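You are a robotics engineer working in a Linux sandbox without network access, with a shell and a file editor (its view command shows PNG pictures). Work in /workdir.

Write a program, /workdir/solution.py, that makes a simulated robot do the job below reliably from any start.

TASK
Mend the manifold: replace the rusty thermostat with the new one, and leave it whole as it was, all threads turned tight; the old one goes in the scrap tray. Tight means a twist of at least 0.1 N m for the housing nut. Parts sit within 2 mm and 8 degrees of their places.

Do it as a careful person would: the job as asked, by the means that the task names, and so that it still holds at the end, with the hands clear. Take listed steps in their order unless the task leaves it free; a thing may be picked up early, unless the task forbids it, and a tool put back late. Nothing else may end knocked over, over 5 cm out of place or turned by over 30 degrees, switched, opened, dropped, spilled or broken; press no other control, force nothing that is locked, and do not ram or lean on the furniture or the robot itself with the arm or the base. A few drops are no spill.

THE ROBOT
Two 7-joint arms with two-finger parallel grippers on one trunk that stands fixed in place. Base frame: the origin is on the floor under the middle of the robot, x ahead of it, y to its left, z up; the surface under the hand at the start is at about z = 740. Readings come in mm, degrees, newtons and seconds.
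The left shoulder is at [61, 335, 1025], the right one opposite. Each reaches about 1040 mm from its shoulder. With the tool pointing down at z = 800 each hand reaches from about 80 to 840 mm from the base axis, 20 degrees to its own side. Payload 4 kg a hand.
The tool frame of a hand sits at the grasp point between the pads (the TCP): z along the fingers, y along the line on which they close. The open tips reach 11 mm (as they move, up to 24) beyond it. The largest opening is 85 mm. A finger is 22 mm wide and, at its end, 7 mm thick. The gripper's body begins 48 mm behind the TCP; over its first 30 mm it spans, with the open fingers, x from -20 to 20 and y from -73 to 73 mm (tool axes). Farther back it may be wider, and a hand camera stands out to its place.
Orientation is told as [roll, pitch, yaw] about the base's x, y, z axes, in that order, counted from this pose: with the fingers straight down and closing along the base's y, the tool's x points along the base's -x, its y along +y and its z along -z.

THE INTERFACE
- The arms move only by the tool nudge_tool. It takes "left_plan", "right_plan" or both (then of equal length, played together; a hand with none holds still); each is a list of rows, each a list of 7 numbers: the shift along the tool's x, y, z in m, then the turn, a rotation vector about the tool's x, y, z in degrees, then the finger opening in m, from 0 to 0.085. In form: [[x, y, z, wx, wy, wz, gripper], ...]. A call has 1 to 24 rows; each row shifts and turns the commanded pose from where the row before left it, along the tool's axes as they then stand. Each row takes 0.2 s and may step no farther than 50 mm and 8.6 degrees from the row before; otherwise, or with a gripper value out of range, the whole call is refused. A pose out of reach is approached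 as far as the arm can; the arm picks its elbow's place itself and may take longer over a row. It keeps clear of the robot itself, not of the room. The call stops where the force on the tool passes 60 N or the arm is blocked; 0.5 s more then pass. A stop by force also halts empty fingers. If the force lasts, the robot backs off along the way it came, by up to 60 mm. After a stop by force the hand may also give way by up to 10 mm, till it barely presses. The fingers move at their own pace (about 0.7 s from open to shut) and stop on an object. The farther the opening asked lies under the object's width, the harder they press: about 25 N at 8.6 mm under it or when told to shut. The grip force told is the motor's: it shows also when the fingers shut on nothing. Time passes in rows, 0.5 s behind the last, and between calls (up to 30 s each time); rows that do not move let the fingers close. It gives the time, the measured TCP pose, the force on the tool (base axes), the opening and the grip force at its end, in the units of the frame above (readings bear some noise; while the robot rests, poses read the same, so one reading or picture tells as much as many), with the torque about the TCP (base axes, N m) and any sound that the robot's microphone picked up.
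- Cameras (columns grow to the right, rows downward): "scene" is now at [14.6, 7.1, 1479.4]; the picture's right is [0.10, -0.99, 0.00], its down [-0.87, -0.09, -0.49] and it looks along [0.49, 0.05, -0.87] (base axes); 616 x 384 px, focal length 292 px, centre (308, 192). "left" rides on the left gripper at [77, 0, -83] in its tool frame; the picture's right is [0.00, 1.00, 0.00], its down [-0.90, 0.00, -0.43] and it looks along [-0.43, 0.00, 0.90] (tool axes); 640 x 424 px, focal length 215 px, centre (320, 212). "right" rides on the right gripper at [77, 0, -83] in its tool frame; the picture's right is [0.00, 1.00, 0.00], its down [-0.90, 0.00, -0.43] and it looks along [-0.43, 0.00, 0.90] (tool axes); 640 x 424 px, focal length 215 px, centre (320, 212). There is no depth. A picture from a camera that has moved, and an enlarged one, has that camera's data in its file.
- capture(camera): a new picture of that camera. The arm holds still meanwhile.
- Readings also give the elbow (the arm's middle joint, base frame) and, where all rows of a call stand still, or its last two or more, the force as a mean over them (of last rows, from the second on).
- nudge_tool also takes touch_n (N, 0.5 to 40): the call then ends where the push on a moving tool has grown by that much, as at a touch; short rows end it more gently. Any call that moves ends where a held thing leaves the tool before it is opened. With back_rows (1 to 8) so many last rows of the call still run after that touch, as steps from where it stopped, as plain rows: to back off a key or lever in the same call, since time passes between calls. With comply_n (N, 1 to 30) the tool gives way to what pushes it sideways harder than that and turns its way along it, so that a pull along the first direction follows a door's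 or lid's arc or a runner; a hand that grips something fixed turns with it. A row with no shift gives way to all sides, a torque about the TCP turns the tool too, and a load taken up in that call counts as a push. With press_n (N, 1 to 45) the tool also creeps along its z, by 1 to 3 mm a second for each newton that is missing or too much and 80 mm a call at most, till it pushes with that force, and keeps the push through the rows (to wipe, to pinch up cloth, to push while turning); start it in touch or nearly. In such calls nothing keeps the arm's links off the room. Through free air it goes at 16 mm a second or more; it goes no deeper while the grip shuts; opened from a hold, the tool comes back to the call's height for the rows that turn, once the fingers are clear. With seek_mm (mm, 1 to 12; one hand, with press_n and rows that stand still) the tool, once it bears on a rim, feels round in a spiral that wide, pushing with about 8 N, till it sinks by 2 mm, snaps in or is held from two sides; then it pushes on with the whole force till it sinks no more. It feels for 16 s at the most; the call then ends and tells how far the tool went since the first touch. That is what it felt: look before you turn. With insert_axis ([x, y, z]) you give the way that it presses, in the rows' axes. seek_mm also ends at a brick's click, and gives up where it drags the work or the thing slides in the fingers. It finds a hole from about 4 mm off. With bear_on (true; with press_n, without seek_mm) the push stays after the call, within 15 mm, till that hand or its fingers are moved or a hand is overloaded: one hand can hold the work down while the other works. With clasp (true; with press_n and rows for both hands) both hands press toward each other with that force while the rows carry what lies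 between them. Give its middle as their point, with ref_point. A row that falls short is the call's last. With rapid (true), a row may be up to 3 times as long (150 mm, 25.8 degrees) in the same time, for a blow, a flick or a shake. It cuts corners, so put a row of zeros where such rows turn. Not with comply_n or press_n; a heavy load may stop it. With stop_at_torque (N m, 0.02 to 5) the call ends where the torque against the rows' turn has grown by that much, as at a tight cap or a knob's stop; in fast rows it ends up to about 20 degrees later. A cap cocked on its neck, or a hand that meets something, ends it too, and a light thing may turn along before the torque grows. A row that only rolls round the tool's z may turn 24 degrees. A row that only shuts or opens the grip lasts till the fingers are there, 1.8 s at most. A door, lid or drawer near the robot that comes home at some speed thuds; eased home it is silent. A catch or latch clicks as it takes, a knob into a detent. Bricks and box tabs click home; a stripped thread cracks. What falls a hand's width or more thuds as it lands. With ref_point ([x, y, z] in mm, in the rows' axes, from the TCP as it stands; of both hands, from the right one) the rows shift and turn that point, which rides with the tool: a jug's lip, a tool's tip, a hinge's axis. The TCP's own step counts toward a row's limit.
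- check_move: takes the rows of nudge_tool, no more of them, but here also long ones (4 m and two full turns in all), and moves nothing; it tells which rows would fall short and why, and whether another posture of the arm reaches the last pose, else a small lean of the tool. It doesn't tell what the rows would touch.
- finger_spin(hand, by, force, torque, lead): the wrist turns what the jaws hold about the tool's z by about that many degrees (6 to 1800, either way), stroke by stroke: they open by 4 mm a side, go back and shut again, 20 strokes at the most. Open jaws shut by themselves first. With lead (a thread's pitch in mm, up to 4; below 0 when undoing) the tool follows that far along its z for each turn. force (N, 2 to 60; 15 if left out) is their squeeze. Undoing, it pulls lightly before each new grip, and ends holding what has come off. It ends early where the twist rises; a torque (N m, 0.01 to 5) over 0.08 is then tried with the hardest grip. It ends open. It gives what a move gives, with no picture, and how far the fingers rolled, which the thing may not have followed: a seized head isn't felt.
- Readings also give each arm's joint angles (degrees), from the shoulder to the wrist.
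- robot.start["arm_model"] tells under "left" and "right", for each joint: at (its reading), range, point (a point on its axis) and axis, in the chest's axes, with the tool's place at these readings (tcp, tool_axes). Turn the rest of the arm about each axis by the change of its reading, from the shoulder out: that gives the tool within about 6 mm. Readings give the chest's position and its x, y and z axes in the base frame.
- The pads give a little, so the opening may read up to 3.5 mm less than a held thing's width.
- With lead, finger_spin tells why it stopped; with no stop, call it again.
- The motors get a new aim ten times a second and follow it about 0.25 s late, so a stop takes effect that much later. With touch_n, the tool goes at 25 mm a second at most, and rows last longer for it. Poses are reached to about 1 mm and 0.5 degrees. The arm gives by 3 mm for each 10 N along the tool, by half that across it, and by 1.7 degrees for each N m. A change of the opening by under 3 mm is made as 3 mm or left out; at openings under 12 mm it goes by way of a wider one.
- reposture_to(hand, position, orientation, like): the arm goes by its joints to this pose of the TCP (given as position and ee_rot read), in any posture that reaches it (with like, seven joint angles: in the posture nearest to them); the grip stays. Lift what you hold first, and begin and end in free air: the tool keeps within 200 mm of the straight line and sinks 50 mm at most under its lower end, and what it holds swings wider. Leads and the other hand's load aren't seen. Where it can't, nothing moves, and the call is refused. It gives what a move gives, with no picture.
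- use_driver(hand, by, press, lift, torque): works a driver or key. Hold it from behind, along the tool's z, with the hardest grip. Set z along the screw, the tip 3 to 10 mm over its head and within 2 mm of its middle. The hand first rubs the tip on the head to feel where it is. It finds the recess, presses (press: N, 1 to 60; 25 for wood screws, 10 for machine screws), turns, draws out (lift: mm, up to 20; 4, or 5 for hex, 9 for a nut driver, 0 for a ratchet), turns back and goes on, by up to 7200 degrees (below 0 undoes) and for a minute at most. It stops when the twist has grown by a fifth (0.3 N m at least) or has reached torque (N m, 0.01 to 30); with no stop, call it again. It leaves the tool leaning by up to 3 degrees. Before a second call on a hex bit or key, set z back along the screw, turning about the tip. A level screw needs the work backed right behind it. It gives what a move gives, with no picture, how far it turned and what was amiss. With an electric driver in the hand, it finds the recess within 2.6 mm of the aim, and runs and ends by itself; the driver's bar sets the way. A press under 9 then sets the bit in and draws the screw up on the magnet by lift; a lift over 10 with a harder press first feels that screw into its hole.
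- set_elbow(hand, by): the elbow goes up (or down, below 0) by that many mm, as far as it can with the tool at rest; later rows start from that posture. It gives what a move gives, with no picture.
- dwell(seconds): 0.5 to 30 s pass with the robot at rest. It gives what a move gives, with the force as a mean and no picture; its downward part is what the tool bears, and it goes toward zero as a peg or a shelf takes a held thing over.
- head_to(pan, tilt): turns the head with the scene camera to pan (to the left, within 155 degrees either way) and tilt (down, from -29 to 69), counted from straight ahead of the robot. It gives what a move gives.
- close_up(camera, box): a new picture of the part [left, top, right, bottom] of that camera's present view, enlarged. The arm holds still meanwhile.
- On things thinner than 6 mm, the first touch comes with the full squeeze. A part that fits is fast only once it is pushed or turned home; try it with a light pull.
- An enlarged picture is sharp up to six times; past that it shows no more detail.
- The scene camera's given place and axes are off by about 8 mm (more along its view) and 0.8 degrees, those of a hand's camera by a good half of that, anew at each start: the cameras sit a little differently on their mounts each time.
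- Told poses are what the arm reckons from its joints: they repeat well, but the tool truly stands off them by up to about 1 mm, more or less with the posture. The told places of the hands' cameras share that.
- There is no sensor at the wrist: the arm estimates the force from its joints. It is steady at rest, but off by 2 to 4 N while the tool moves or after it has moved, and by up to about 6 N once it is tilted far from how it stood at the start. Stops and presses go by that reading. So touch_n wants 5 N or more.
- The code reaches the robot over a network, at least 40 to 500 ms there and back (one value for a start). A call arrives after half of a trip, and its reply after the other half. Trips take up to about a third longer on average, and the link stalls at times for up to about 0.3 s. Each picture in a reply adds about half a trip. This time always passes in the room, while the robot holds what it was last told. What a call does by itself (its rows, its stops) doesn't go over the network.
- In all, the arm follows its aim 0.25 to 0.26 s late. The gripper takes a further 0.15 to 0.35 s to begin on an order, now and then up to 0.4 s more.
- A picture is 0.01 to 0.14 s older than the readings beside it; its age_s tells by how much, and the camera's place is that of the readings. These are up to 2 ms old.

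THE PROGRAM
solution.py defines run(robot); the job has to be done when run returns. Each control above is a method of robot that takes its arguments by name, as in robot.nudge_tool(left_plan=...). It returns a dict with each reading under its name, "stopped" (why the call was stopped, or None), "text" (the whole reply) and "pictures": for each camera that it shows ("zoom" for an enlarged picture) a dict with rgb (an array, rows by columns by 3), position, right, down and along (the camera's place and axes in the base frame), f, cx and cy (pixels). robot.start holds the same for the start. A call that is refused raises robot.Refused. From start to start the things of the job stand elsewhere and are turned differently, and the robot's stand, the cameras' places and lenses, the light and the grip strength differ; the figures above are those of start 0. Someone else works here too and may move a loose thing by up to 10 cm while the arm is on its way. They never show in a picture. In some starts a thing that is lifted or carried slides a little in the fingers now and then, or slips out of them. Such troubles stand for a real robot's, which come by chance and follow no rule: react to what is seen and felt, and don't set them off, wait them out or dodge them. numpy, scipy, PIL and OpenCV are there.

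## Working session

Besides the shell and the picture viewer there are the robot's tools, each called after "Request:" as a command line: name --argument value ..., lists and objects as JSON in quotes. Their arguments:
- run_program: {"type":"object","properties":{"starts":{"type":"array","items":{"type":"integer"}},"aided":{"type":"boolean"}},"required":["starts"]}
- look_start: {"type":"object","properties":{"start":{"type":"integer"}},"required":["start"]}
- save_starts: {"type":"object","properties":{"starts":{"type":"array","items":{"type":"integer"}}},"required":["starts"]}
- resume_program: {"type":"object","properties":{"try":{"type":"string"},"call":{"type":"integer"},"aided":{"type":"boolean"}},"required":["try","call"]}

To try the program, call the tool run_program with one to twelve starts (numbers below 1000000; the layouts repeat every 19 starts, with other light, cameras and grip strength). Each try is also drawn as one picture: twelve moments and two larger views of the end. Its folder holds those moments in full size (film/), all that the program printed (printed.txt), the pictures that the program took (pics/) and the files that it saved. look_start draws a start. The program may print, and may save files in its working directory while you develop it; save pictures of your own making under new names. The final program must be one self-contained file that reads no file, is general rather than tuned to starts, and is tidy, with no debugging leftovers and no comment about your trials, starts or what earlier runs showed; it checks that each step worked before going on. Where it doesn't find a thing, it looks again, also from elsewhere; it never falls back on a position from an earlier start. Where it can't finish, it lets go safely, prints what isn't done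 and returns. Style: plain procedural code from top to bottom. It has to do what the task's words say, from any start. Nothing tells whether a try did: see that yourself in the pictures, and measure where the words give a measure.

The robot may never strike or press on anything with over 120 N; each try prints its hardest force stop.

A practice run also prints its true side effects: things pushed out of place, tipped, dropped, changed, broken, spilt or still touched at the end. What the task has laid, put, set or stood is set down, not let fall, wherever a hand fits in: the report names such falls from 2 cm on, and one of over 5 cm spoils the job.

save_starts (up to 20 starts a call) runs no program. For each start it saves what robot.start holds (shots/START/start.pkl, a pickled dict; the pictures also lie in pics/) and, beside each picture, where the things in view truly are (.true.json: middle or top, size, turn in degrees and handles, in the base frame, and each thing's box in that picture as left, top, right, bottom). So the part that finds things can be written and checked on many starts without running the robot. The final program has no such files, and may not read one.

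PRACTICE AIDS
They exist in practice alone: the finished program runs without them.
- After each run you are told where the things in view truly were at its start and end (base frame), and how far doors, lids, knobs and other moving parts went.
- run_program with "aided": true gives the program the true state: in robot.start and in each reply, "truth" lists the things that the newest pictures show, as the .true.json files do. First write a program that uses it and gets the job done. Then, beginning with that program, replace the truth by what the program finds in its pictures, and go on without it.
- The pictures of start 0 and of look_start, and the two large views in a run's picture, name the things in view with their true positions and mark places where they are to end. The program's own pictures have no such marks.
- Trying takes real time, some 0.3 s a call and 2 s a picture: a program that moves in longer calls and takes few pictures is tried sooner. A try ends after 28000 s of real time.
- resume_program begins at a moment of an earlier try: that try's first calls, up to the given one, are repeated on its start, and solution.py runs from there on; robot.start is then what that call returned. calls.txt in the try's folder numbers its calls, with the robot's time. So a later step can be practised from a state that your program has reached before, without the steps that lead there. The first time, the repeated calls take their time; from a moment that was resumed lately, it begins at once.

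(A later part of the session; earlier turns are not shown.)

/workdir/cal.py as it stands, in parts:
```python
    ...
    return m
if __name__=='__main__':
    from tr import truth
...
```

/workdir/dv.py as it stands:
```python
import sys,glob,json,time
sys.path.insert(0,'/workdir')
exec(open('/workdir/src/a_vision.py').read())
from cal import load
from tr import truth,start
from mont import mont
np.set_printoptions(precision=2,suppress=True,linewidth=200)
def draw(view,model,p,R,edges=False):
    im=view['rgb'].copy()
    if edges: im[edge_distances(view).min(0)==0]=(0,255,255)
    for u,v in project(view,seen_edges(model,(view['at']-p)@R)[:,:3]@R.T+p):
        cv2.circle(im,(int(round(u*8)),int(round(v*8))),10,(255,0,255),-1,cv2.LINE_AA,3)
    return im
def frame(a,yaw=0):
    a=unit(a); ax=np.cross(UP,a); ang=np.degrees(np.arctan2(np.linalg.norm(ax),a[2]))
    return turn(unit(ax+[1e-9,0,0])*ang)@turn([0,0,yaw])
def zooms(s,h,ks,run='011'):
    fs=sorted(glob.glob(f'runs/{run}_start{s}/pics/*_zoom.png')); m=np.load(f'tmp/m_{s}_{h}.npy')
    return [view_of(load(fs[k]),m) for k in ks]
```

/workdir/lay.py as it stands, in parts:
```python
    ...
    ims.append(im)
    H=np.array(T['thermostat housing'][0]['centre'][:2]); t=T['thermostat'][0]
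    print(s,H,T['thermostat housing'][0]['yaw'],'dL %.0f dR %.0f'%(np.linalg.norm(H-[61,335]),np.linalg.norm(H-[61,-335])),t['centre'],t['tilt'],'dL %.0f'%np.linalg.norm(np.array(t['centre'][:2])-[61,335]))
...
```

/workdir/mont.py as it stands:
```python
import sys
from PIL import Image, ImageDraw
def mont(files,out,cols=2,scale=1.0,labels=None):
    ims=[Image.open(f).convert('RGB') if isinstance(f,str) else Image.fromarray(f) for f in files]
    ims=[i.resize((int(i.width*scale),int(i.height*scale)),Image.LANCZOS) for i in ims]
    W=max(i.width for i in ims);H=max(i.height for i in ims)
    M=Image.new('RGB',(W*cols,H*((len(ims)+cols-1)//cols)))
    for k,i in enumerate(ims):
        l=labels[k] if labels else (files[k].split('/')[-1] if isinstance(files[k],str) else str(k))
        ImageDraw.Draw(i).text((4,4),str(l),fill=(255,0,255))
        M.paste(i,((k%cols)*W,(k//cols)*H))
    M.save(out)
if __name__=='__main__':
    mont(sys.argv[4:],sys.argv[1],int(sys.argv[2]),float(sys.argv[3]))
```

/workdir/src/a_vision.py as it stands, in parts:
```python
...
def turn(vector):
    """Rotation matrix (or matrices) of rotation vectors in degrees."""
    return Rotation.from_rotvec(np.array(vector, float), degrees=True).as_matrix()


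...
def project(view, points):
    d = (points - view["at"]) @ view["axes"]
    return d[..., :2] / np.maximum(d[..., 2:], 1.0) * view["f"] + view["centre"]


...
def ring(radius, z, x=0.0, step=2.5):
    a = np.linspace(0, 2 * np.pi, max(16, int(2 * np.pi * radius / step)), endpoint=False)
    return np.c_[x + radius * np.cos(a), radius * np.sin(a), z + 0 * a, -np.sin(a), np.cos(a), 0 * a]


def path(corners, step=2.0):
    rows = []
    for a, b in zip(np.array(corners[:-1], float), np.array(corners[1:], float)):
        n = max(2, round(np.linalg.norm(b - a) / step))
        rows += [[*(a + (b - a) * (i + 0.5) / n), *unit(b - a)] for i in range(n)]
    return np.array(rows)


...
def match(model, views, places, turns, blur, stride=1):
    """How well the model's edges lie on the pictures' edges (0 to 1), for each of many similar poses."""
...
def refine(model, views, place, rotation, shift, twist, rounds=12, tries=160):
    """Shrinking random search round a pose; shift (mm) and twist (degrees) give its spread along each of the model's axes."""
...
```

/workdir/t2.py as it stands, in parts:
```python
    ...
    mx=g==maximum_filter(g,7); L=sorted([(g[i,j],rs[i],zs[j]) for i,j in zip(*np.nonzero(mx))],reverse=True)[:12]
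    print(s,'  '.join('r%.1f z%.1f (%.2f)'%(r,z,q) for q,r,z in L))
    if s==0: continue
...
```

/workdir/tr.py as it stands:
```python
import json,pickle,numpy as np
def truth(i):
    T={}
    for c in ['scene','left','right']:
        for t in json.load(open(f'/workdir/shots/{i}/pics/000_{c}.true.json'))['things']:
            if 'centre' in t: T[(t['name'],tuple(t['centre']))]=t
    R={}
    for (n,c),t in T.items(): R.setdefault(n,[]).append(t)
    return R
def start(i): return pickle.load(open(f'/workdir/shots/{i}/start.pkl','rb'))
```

View /workdir/tmp/a.png

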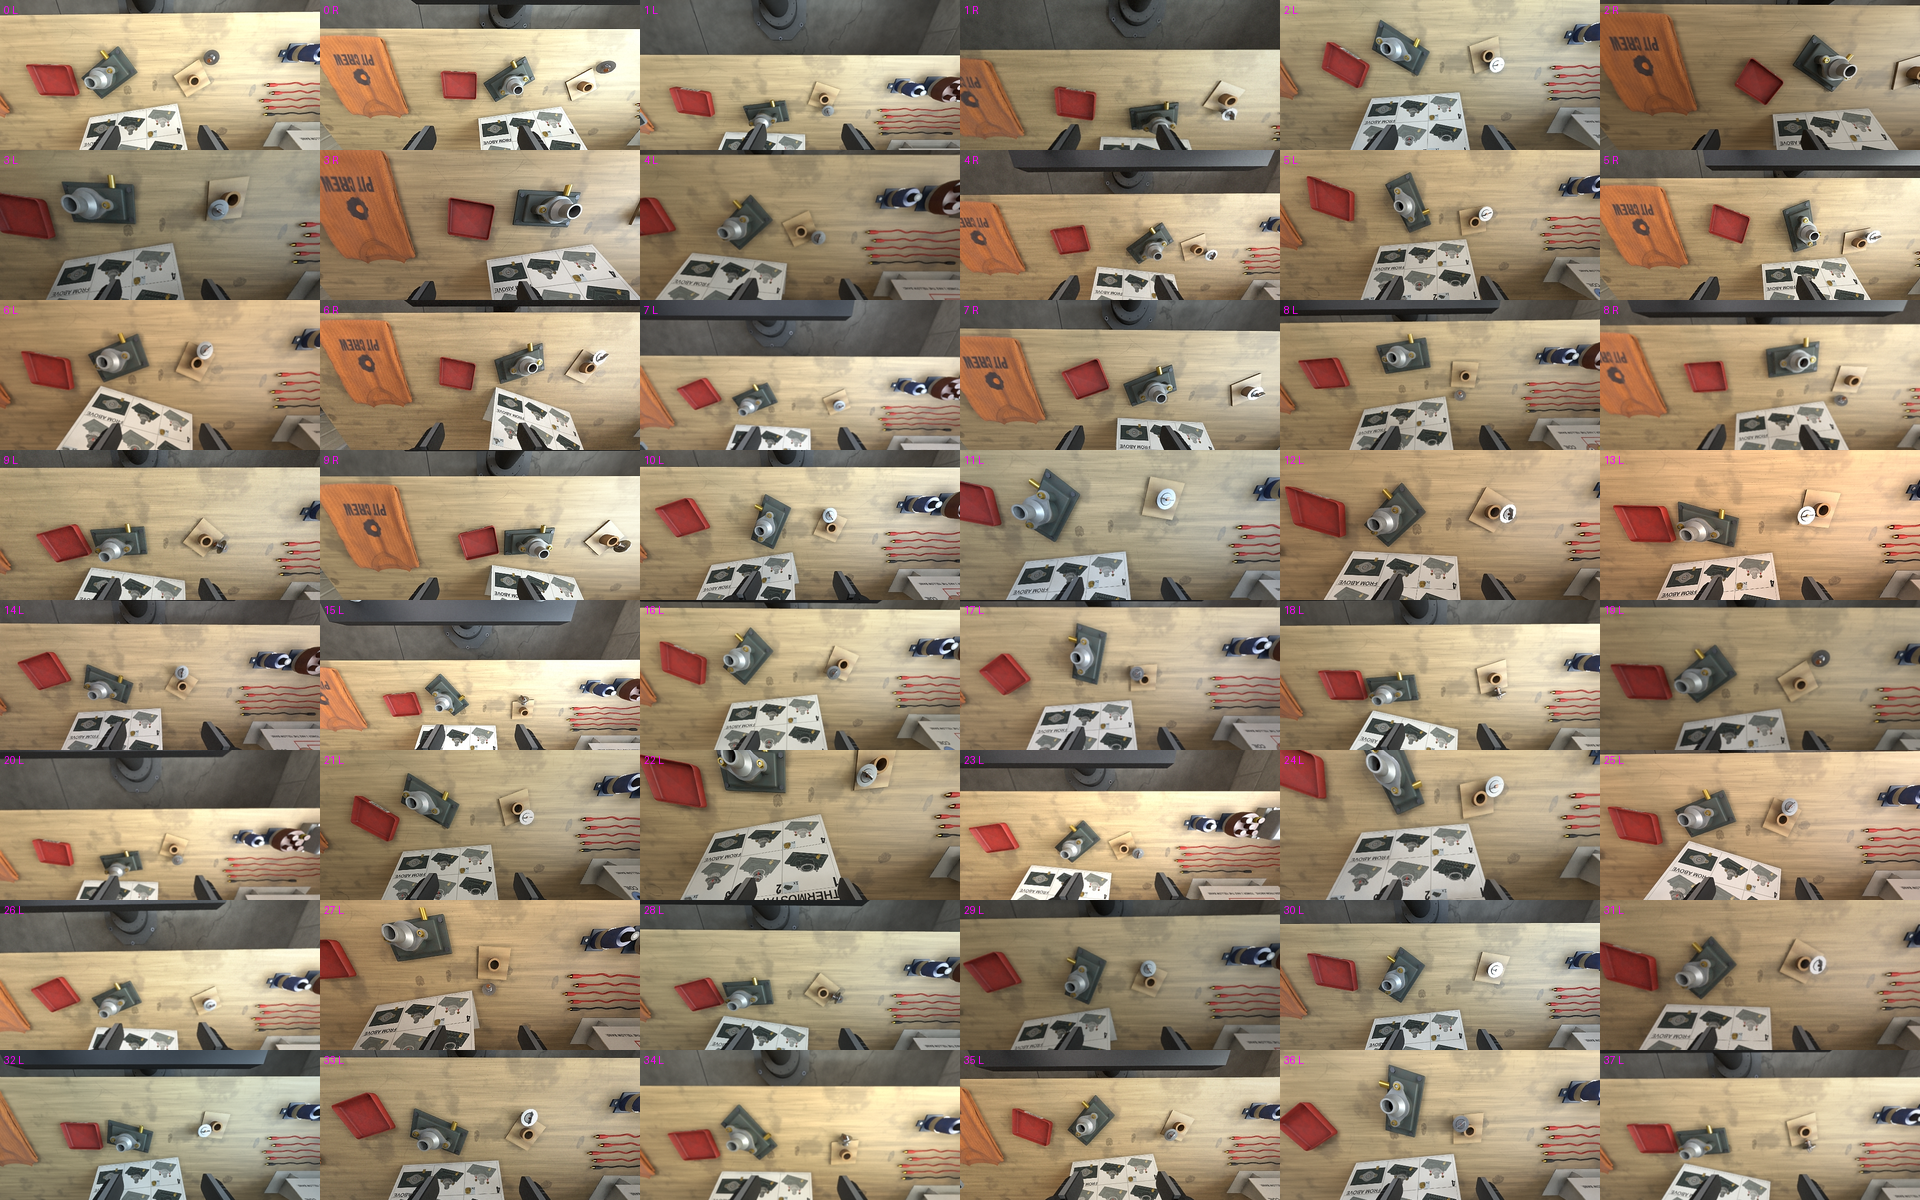

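```bash
cd /workdir && cat > t3.py <<'EOF'
from dv import *
from scipy.ndimage import maximum_filter
none=np.zeros((1,3))
def rect(v,p,R,z,ex,ey,res=.1):
    X,Y=np.meshgrid(np.arange(-ex,ex,res),np.arange(ey,-ey,-res))
    uv=project(v,np.stack([X,Y,0*X+z],-1)@R.T+p).astype('f4')
    im=cv2.remap(v['rgb'],uv[...,0],uv[...,1],cv2.INTER_CUBIC)
    im[::50,::4]=(255,0,0); im[::4,::50]=(255,0,0); return im
def scan(V,p,R,rs,zs,x=0,n=8):
    g=np.array([match(dict(edges=ring(r,0,x,step=.7),discs=none),V,p+zs[:,None]*R[:,2],np.repeat(R[None],len(zs),0),.1) for r in rs])
    mx=g==maximum_filter(g,7); L=sorted([(g[i,j],rs[i],zs[j]) for i,j in zip(*np.nonzero(mx))],reverse=True)[:n]
    print('  '.join('r%.1f z%.1f (%.2f)'%(r,z,q) for q,r,z in L))
HM=dict(edges=np.r_[ring(13,66),ring(16.5,66),ring(28.5,22),ring(12.5,10,47),ring(12.5,10,-47)],discs=np.array([[16.5,66,0],[16.4,50,0],[16.4,34,0],[28.5,22,0]]))
if __name__=='__main__':
  ims=[]
  for s in (0,9):
    V=zooms(s,'right',[10,11]); t=truth(s)['thermostat housing'][0]
    sc,p,R=refine(HM,V,np.array([*t['centre'][:2],812.]),turn([0,0,t['yaw']]),1.5,[.5,.5,2]); print(sc,p,R[:,2])
    scan(V,p,R,np.arange(10,38,.2),np.arange(-2,68,.3),n=12)
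    scan(V,p,R,np.arange(2,15,.1),np.arange(-2,23,.2),47); scan(V,p,R,np.arange(2,15,.1),np.arange(-2,23,.2),-47)
    ims.append(rect(V[0],p,R,10,65,40))
    V=zooms(s,'right',[14,15,18]); t=truth(s)['thermostat housing'][0]
    SM=dict(edges=np.r_[ring(27.7,0),ring(35,0),ring(2.9,19.2,47),ring(2.9,19.2,-47)],discs=none)
    sc,p,R=refine(SM,V,np.array([*t['centre'][:2],812.]),turn([0,0,t['yaw']]),1.5,[.5,.5,2]); print(sc,p,R[:,2])
    scan(V,p,R,np.arange(10,38,.1),np.arange(-10,5,.2)); scan(V[2:],p,R,np.arange(10,38,.1),np.arange(-10,5,.2))
    scan(V,p,R,np.arange(2,15,.1),np.arange(-5,23,.2),47); scan(V,p,R,np.arange(2,15,.1),np.arange(-5,23,.2),-47)
    ims.append(rect(V[2],p,R,0,65,40))
  mont(ims,'tmp/a.png',2,.75)
EOF
python3 t3.py
```

```text
0.7332478761672974 [441.92 -90.09 812.12] [-0. -0.  1.]
r13.0 z65.8 (0.81)  r16.4 z66.1 (0.76)  r28.6 z22.0 (0.52)  r16.4 z33.7 (0.44)  r15.0 z62.5 (0.40)  r15.6 z63.7 (0.39)  r28.4 z9.7 (0.32)  r14.6 z28.0 (0.30)  r17.6 z61.9 (0.30)  r34.8 z-0.8 (0.28)  r35.8 z3.7 (0.27)  r36.4 z-0.8 (0.27)
r2.9 z19.0 (0.77)  r12.5 z10.0 (0.68)  r5.7 z10.0 (0.58)  r4.8 z8.0 (0.55)  r4.1 z17.2 (0.48)  r2.9 z6.6 (0.46)  r3.4 z7.8 (0.42)  r3.6 z8.6 (0.41)
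r2.8 z19.2 (0.83)  r5.6 z10.6 (0.62)  r12.5 z10.0 (0.53)  r3.9 z9.6 (0.52)  r4.8 z8.4 (0.49)  r4.0 z17.8 (0.48)  r3.5 z6.4 (0.40)  r2.1 z5.2 (0.37)
0.569816529750824 [442.41 -88.88 814.29] [0.01 0.01 1.  ]
r27.6 z-2.0 (0.66)  r27.8 z-0.4 (0.65)  r26.8 z-0.8 (0.58)  r35.2 z-0.4 (0.58)  r26.2 z-1.8 (0.39)  r24.3 z3.8 (0.33)  r25.9 z-9.6 (0.32)  r33.6 z-10.0 (0.29)
r22.2 z-3.2 (0.74)  r27.8 z-0.4 (0.67)  r27.7 z-2.0 (0.65)  r35.2 z-0.2 (0.65)  r26.8 z-0.8 (0.50)  r27.1 z-4.8 (0.42)  r24.6 z-10.0 (0.41)  r25.9 z-9.6 (0.40)
r12.3 z-0.4 (0.62)  r2.9 z19.0 (0.58)  r2.8 z4.8 (0.45)  r3.9 z7.2 (0.43)  r3.1 z5.8 (0.42)  r4.0 z16.8 (0.36)  r2.7 z10.0 (0.29)  r2.7 z10.8 (0.29)
r2.1 z-4.4 (0.37)  r4.4 z16.8 (0.35)  r3.8 z18.6 (0.34)  r2.7 z6.0 (0.33)  r2.5 z-3.0 (0.31)  r2.8 z16.0 (0.30)  r3.1 z8.0 (0.29)  r2.9 z17.2 (0.28)
0.5514506101608276 [481.7   12.75 810.73] [ 0. -0.  1.]
r13.0 z65.8 (0.69)  r16.4 z66.1 (0.60)  r15.0 z62.5 (0.42)  r28.4 z21.4 (0.40)  r17.0 z34.9 (0.36)  r18.2 z63.4 (0.36)  r17.2 z61.9 (0.35)  r14.4 z67.9 (0.33)  r16.2 z60.1 (0.31)  r14.6 z27.7 (0.30)  r29.0 z11.2 (0.30)  r28.0 z7.9 (0.29)
r3.0 z19.0 (0.61)  r3.8 z17.6 (0.56)  r3.7 z8.4 (0.52)  r5.1 z8.6 (0.51)  r5.5 z10.0 (0.49)  r5.4 z10.8 (0.49)  r6.1 z10.4 (0.49)  r3.3 z6.6 (0.47)
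r3.9 z18.6 (0.58)  r3.0 z20.4 (0.53)  r5.3 z9.6 (0.52)  r3.3 z7.6 (0.49)  r3.6 z6.6 (0.47)  r4.0 z9.8 (0.47)  r2.1 z5.2 (0.44)  r12.4 z9.8 (0.42)
0.5785064101219177 [481.92  13.67 813.34] [0.02 0.01 1.  ]
r27.5 z-1.6 (0.68)  r27.7 z0.2 (0.66)  r27.2 z1.4 (0.64)  r35.2 z-0.2 (0.61)  r26.8 z-0.4 (0.59)  r25.7 z-9.2 (0.33)  r33.5 z-9.4 (0.33)  r23.9 z4.8 (0.32)
r27.5 z-1.6 (0.78)  r22.0 z-2.2 (0.78)  r21.7 z-4.0 (0.75)  r35.1 z0.2 (0.70)  r27.8 z0.4 (0.69)  r27.1 z-3.6 (0.51)  r23.8 z4.8 (0.47)  r24.3 z-9.4 (0.45)
r12.4 z-0.4 (0.58)  r2.9 z18.8 (0.50)  r3.9 z6.8 (0.44)  r3.5 z17.4 (0.43)  r3.4 z-1.6 (0.40)  r3.0 z-2.6 (0.40)  r2.8 z4.4 (0.34)  r2.0 z11.4 (0.28)
r2.1 z-3.6 (0.36)  r3.1 z17.8 (0.34)  r2.3 z-2.2 (0.34)  r2.7 z5.8 (0.33)  r4.2 z19.4 (0.33)  r2.4 z4.2 (0.32)  r4.4 z17.0 (0.31)  r2.0 z19.4 (0.31)
```

View /workdir/tmp/a.png

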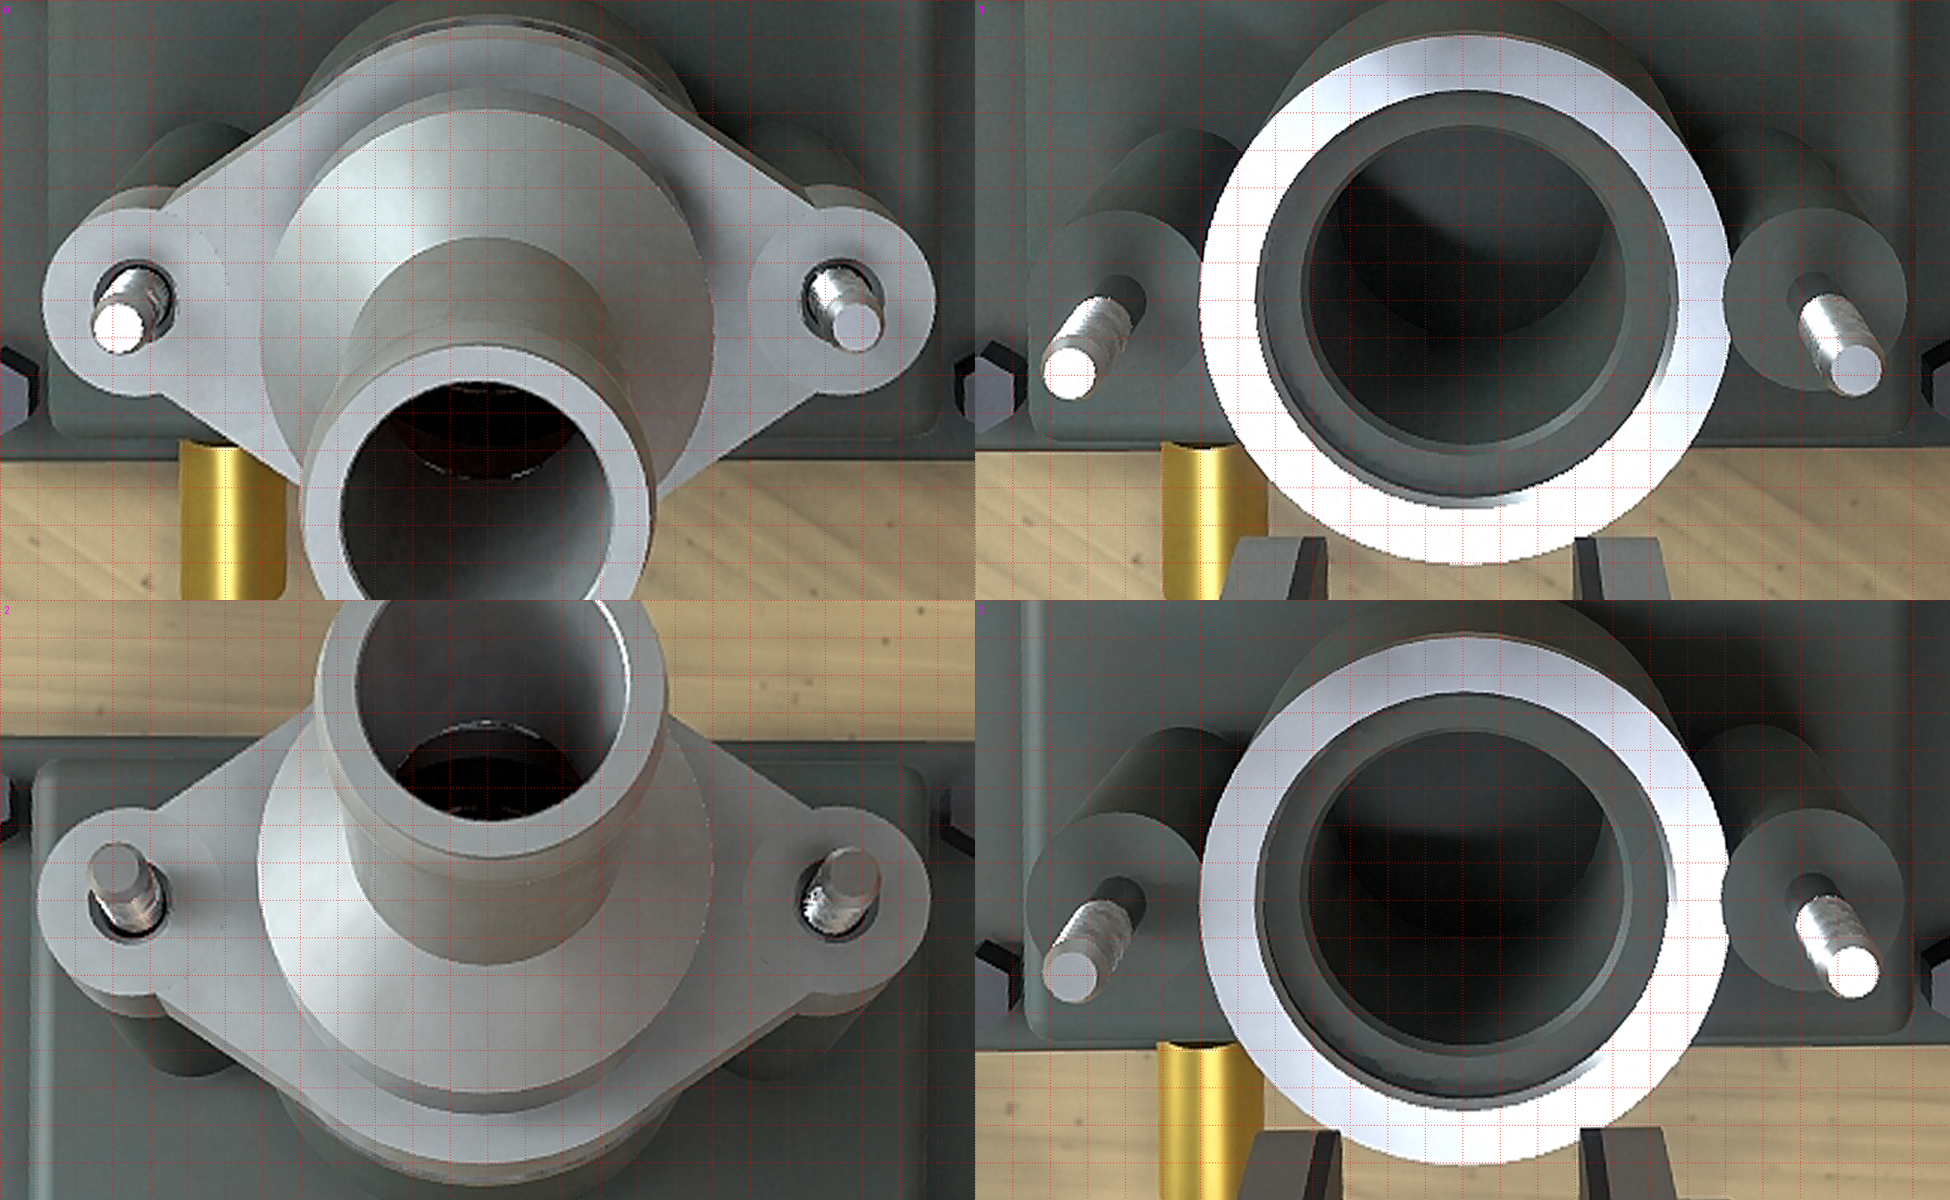

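```bash
cd /workdir && cat > t4.py <<'EOF'
from t3 import *
ims=[]
for s in (0,9,3):
    t=truth(s)['thermostat housing'][0]
    V=zooms(s,'right',[14,15,18])
    SM=dict(edges=np.r_[ring(12.5,0,47,1),ring(12.5,0,-47,1),ring(2.9,19.2,47,.5),ring(2.9,19.2,-47,.5)],discs=none)
    sc,p,R=max([refine(SM,V,np.array([*t['centre'][:2],812.]),turn([0,0,t['yaw']]),1.,[0,0,1]) for i in range(4)],key=lambda x:x[0]); print(s,sc,p,R[:,2])
    scan(V,p,R,np.arange(20,38,.1),np.arange(-7,5,.2)); scan(V[2:],p,R,np.arange(20,38,.1),np.arange(-7,5,.2))
    scan(V,p,R,np.arange(2,15,.1),np.arange(-5,23,.2),47,4); scan(V,p,R,np.arange(2,15,.1),np.arange(-5,23,.2),-47,4)
    # nut in hand
    V=zooms(s,'right',[6]); v=V[0]
    hexa=[[7.5*np.cos(a),7.5*np.sin(a),11] for a in np.radians(np.arange(0,361,60))]
    NM=dict(edges=np.r_[path(hexa,1),ring(4.4,11,step=1),ring(8.7,0,step=1)],discs=np.array([[6.8,11,0],[6.8,6,0],[8.7,1,0]]))
    n=sorted(truth(s)['housing nut'],key=lambda n:np.array(n['centre'][:2])@R[:2,0])[0]
    L=[refine(NM,V,np.array([*n['centre'][:2],z]),R@turn([0,0,30]),1.,[0,0,3]) for z in range(840,852)]
    sc,p,R=max(L,key=lambda x:x[0]); print('nut',sc,p)
    scan(V,p,R,np.arange(3,10,.1),np.arange(-2,13,.1))
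    ims+=[draw(v,NM,p,R,True),rect(v,p,R,11,15,15,.05)]
mont(ims,'tmp/a.png',2,1)
EOF
python3 t4.py
```

```text
0 0.6195020079612732 [441.97 -89.91 812.21] [0. 0. 1.]
r36.0 z0.0 (0.88)  r28.6 z0.0 (0.83)  r28.2 z-2.0 (0.78)  r27.1 z0.0 (0.71)  r27.6 z1.8 (0.57)  r24.9 z3.8 (0.36)  r21.9 z-4.0 (0.30)  r22.9 z-2.8 (0.24)
r36.0 z0.2 (0.88)  r21.9 z-4.0 (0.82)  r28.6 z0.2 (0.80)  r28.2 z-2.0 (0.76)  r22.9 z-2.8 (0.68)  r27.5 z-0.6 (0.63)  r24.8 z3.8 (0.42)  r27.0 z-3.0 (0.36)
r3.0 z19.2 (0.78)  r12.5 z0.0 (0.75)  r4.0 z7.8 (0.52)  r4.0 z17.4 (0.49)
r3.0 z19.0 (0.82)  r4.0 z17.4 (0.55)  r3.9 z7.4 (0.52)  r3.2 z-1.4 (0.44)
nut 0.8415827751159668 [415.74 -51.05 847.55]
r4.4 z11.0 (0.83)  r3.7 z11.8 (0.41)  r6.6 z-1.3 (0.40)  r3.8 z10.1 (0.39)  r3.3 z12.3 (0.37)  r6.8 z10.9 (0.34)  r5.7 z9.3 (0.34)  r8.7 z0.1 (0.33)
9 0.558046817779541 [481.08  13.23 811.43] [0. 0. 1.]
r35.8 z0.4 (0.81)  r28.4 z0.6 (0.79)  r28.0 z-1.4 (0.70)  r27.1 z0.2 (0.65)  r27.3 z2.4 (0.57)  r21.8 z-3.6 (0.34)  r24.4 z4.8 (0.34)  r22.5 z-1.8 (0.27)
r21.8 z-3.4 (0.89)  r35.7 z0.6 (0.89)  r28.4 z0.6 (0.84)  r28.0 z-1.4 (0.78)  r22.5 z-1.8 (0.77)  r27.3 z0.0 (0.68)  r24.4 z4.8 (0.49)  r27.1 z2.8 (0.44)
r12.5 z0.0 (0.70)  r2.9 z19.0 (0.65)  r4.0 z7.6 (0.55)  r3.6 z-0.2 (0.43)
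r3.3 z19.0 (0.63)  r4.0 z7.8 (0.43)  r3.1 z5.4 (0.40)  r2.0 z-3.6 (0.39)
nut 0.817352294921875 [479.36  58.15 844.71]
r4.4 z11.0 (0.88)  r6.6 z-1.4 (0.40)  r8.5 z-0.4 (0.36)  r6.7 z10.9 (0.35)  r5.6 z0.1 (0.35)  r5.5 z-0.3 (0.35)  r5.3 z-0.8 (0.35)  r5.7 z9.3 (0.33)
3 0.6214959025382996 [374.17 -95.59 811.75] [0. 0. 1.]
r36.0 z0.0 (0.86)  r28.6 z0.0 (0.84)  r28.2 z-2.0 (0.74)  r27.0 z0.0 (0.69)  r27.5 z2.0 (0.60)  r24.8 z4.0 (0.34)  r22.0 z-4.2 (0.33)  r22.9 z-3.0 (0.25)
r36.1 z-0.2 (0.93)  r28.7 z-0.2 (0.88)  r22.0 z-4.2 (0.88)  r28.2 z-2.0 (0.79)  r22.9 z-3.0 (0.72)  r27.6 z-1.0 (0.69)  r27.9 z-3.6 (0.66)  r27.2 z-2.4 (0.49)
r12.5 z0.0 (0.76)  r3.0 z19.0 (0.71)  r4.0 z7.6 (0.56)  r3.9 z17.6 (0.52)
r3.0 z19.4 (0.83)  r4.1 z8.2 (0.56)  r4.1 z17.6 (0.51)  r3.5 z-0.4 (0.48)
nut 0.841579020023346 [376.48 -50.44 846.47]
r4.4 z11.0 (0.76)  r3.7 z11.9 (0.42)  r6.6 z-1.1 (0.40)  r3.3 z9.6 (0.35)  r6.7 z11.0 (0.35)  r8.6 z1.9 (0.35)  r3.2 z12.5 (0.34)  r5.6 z0.0 (0.33)
```

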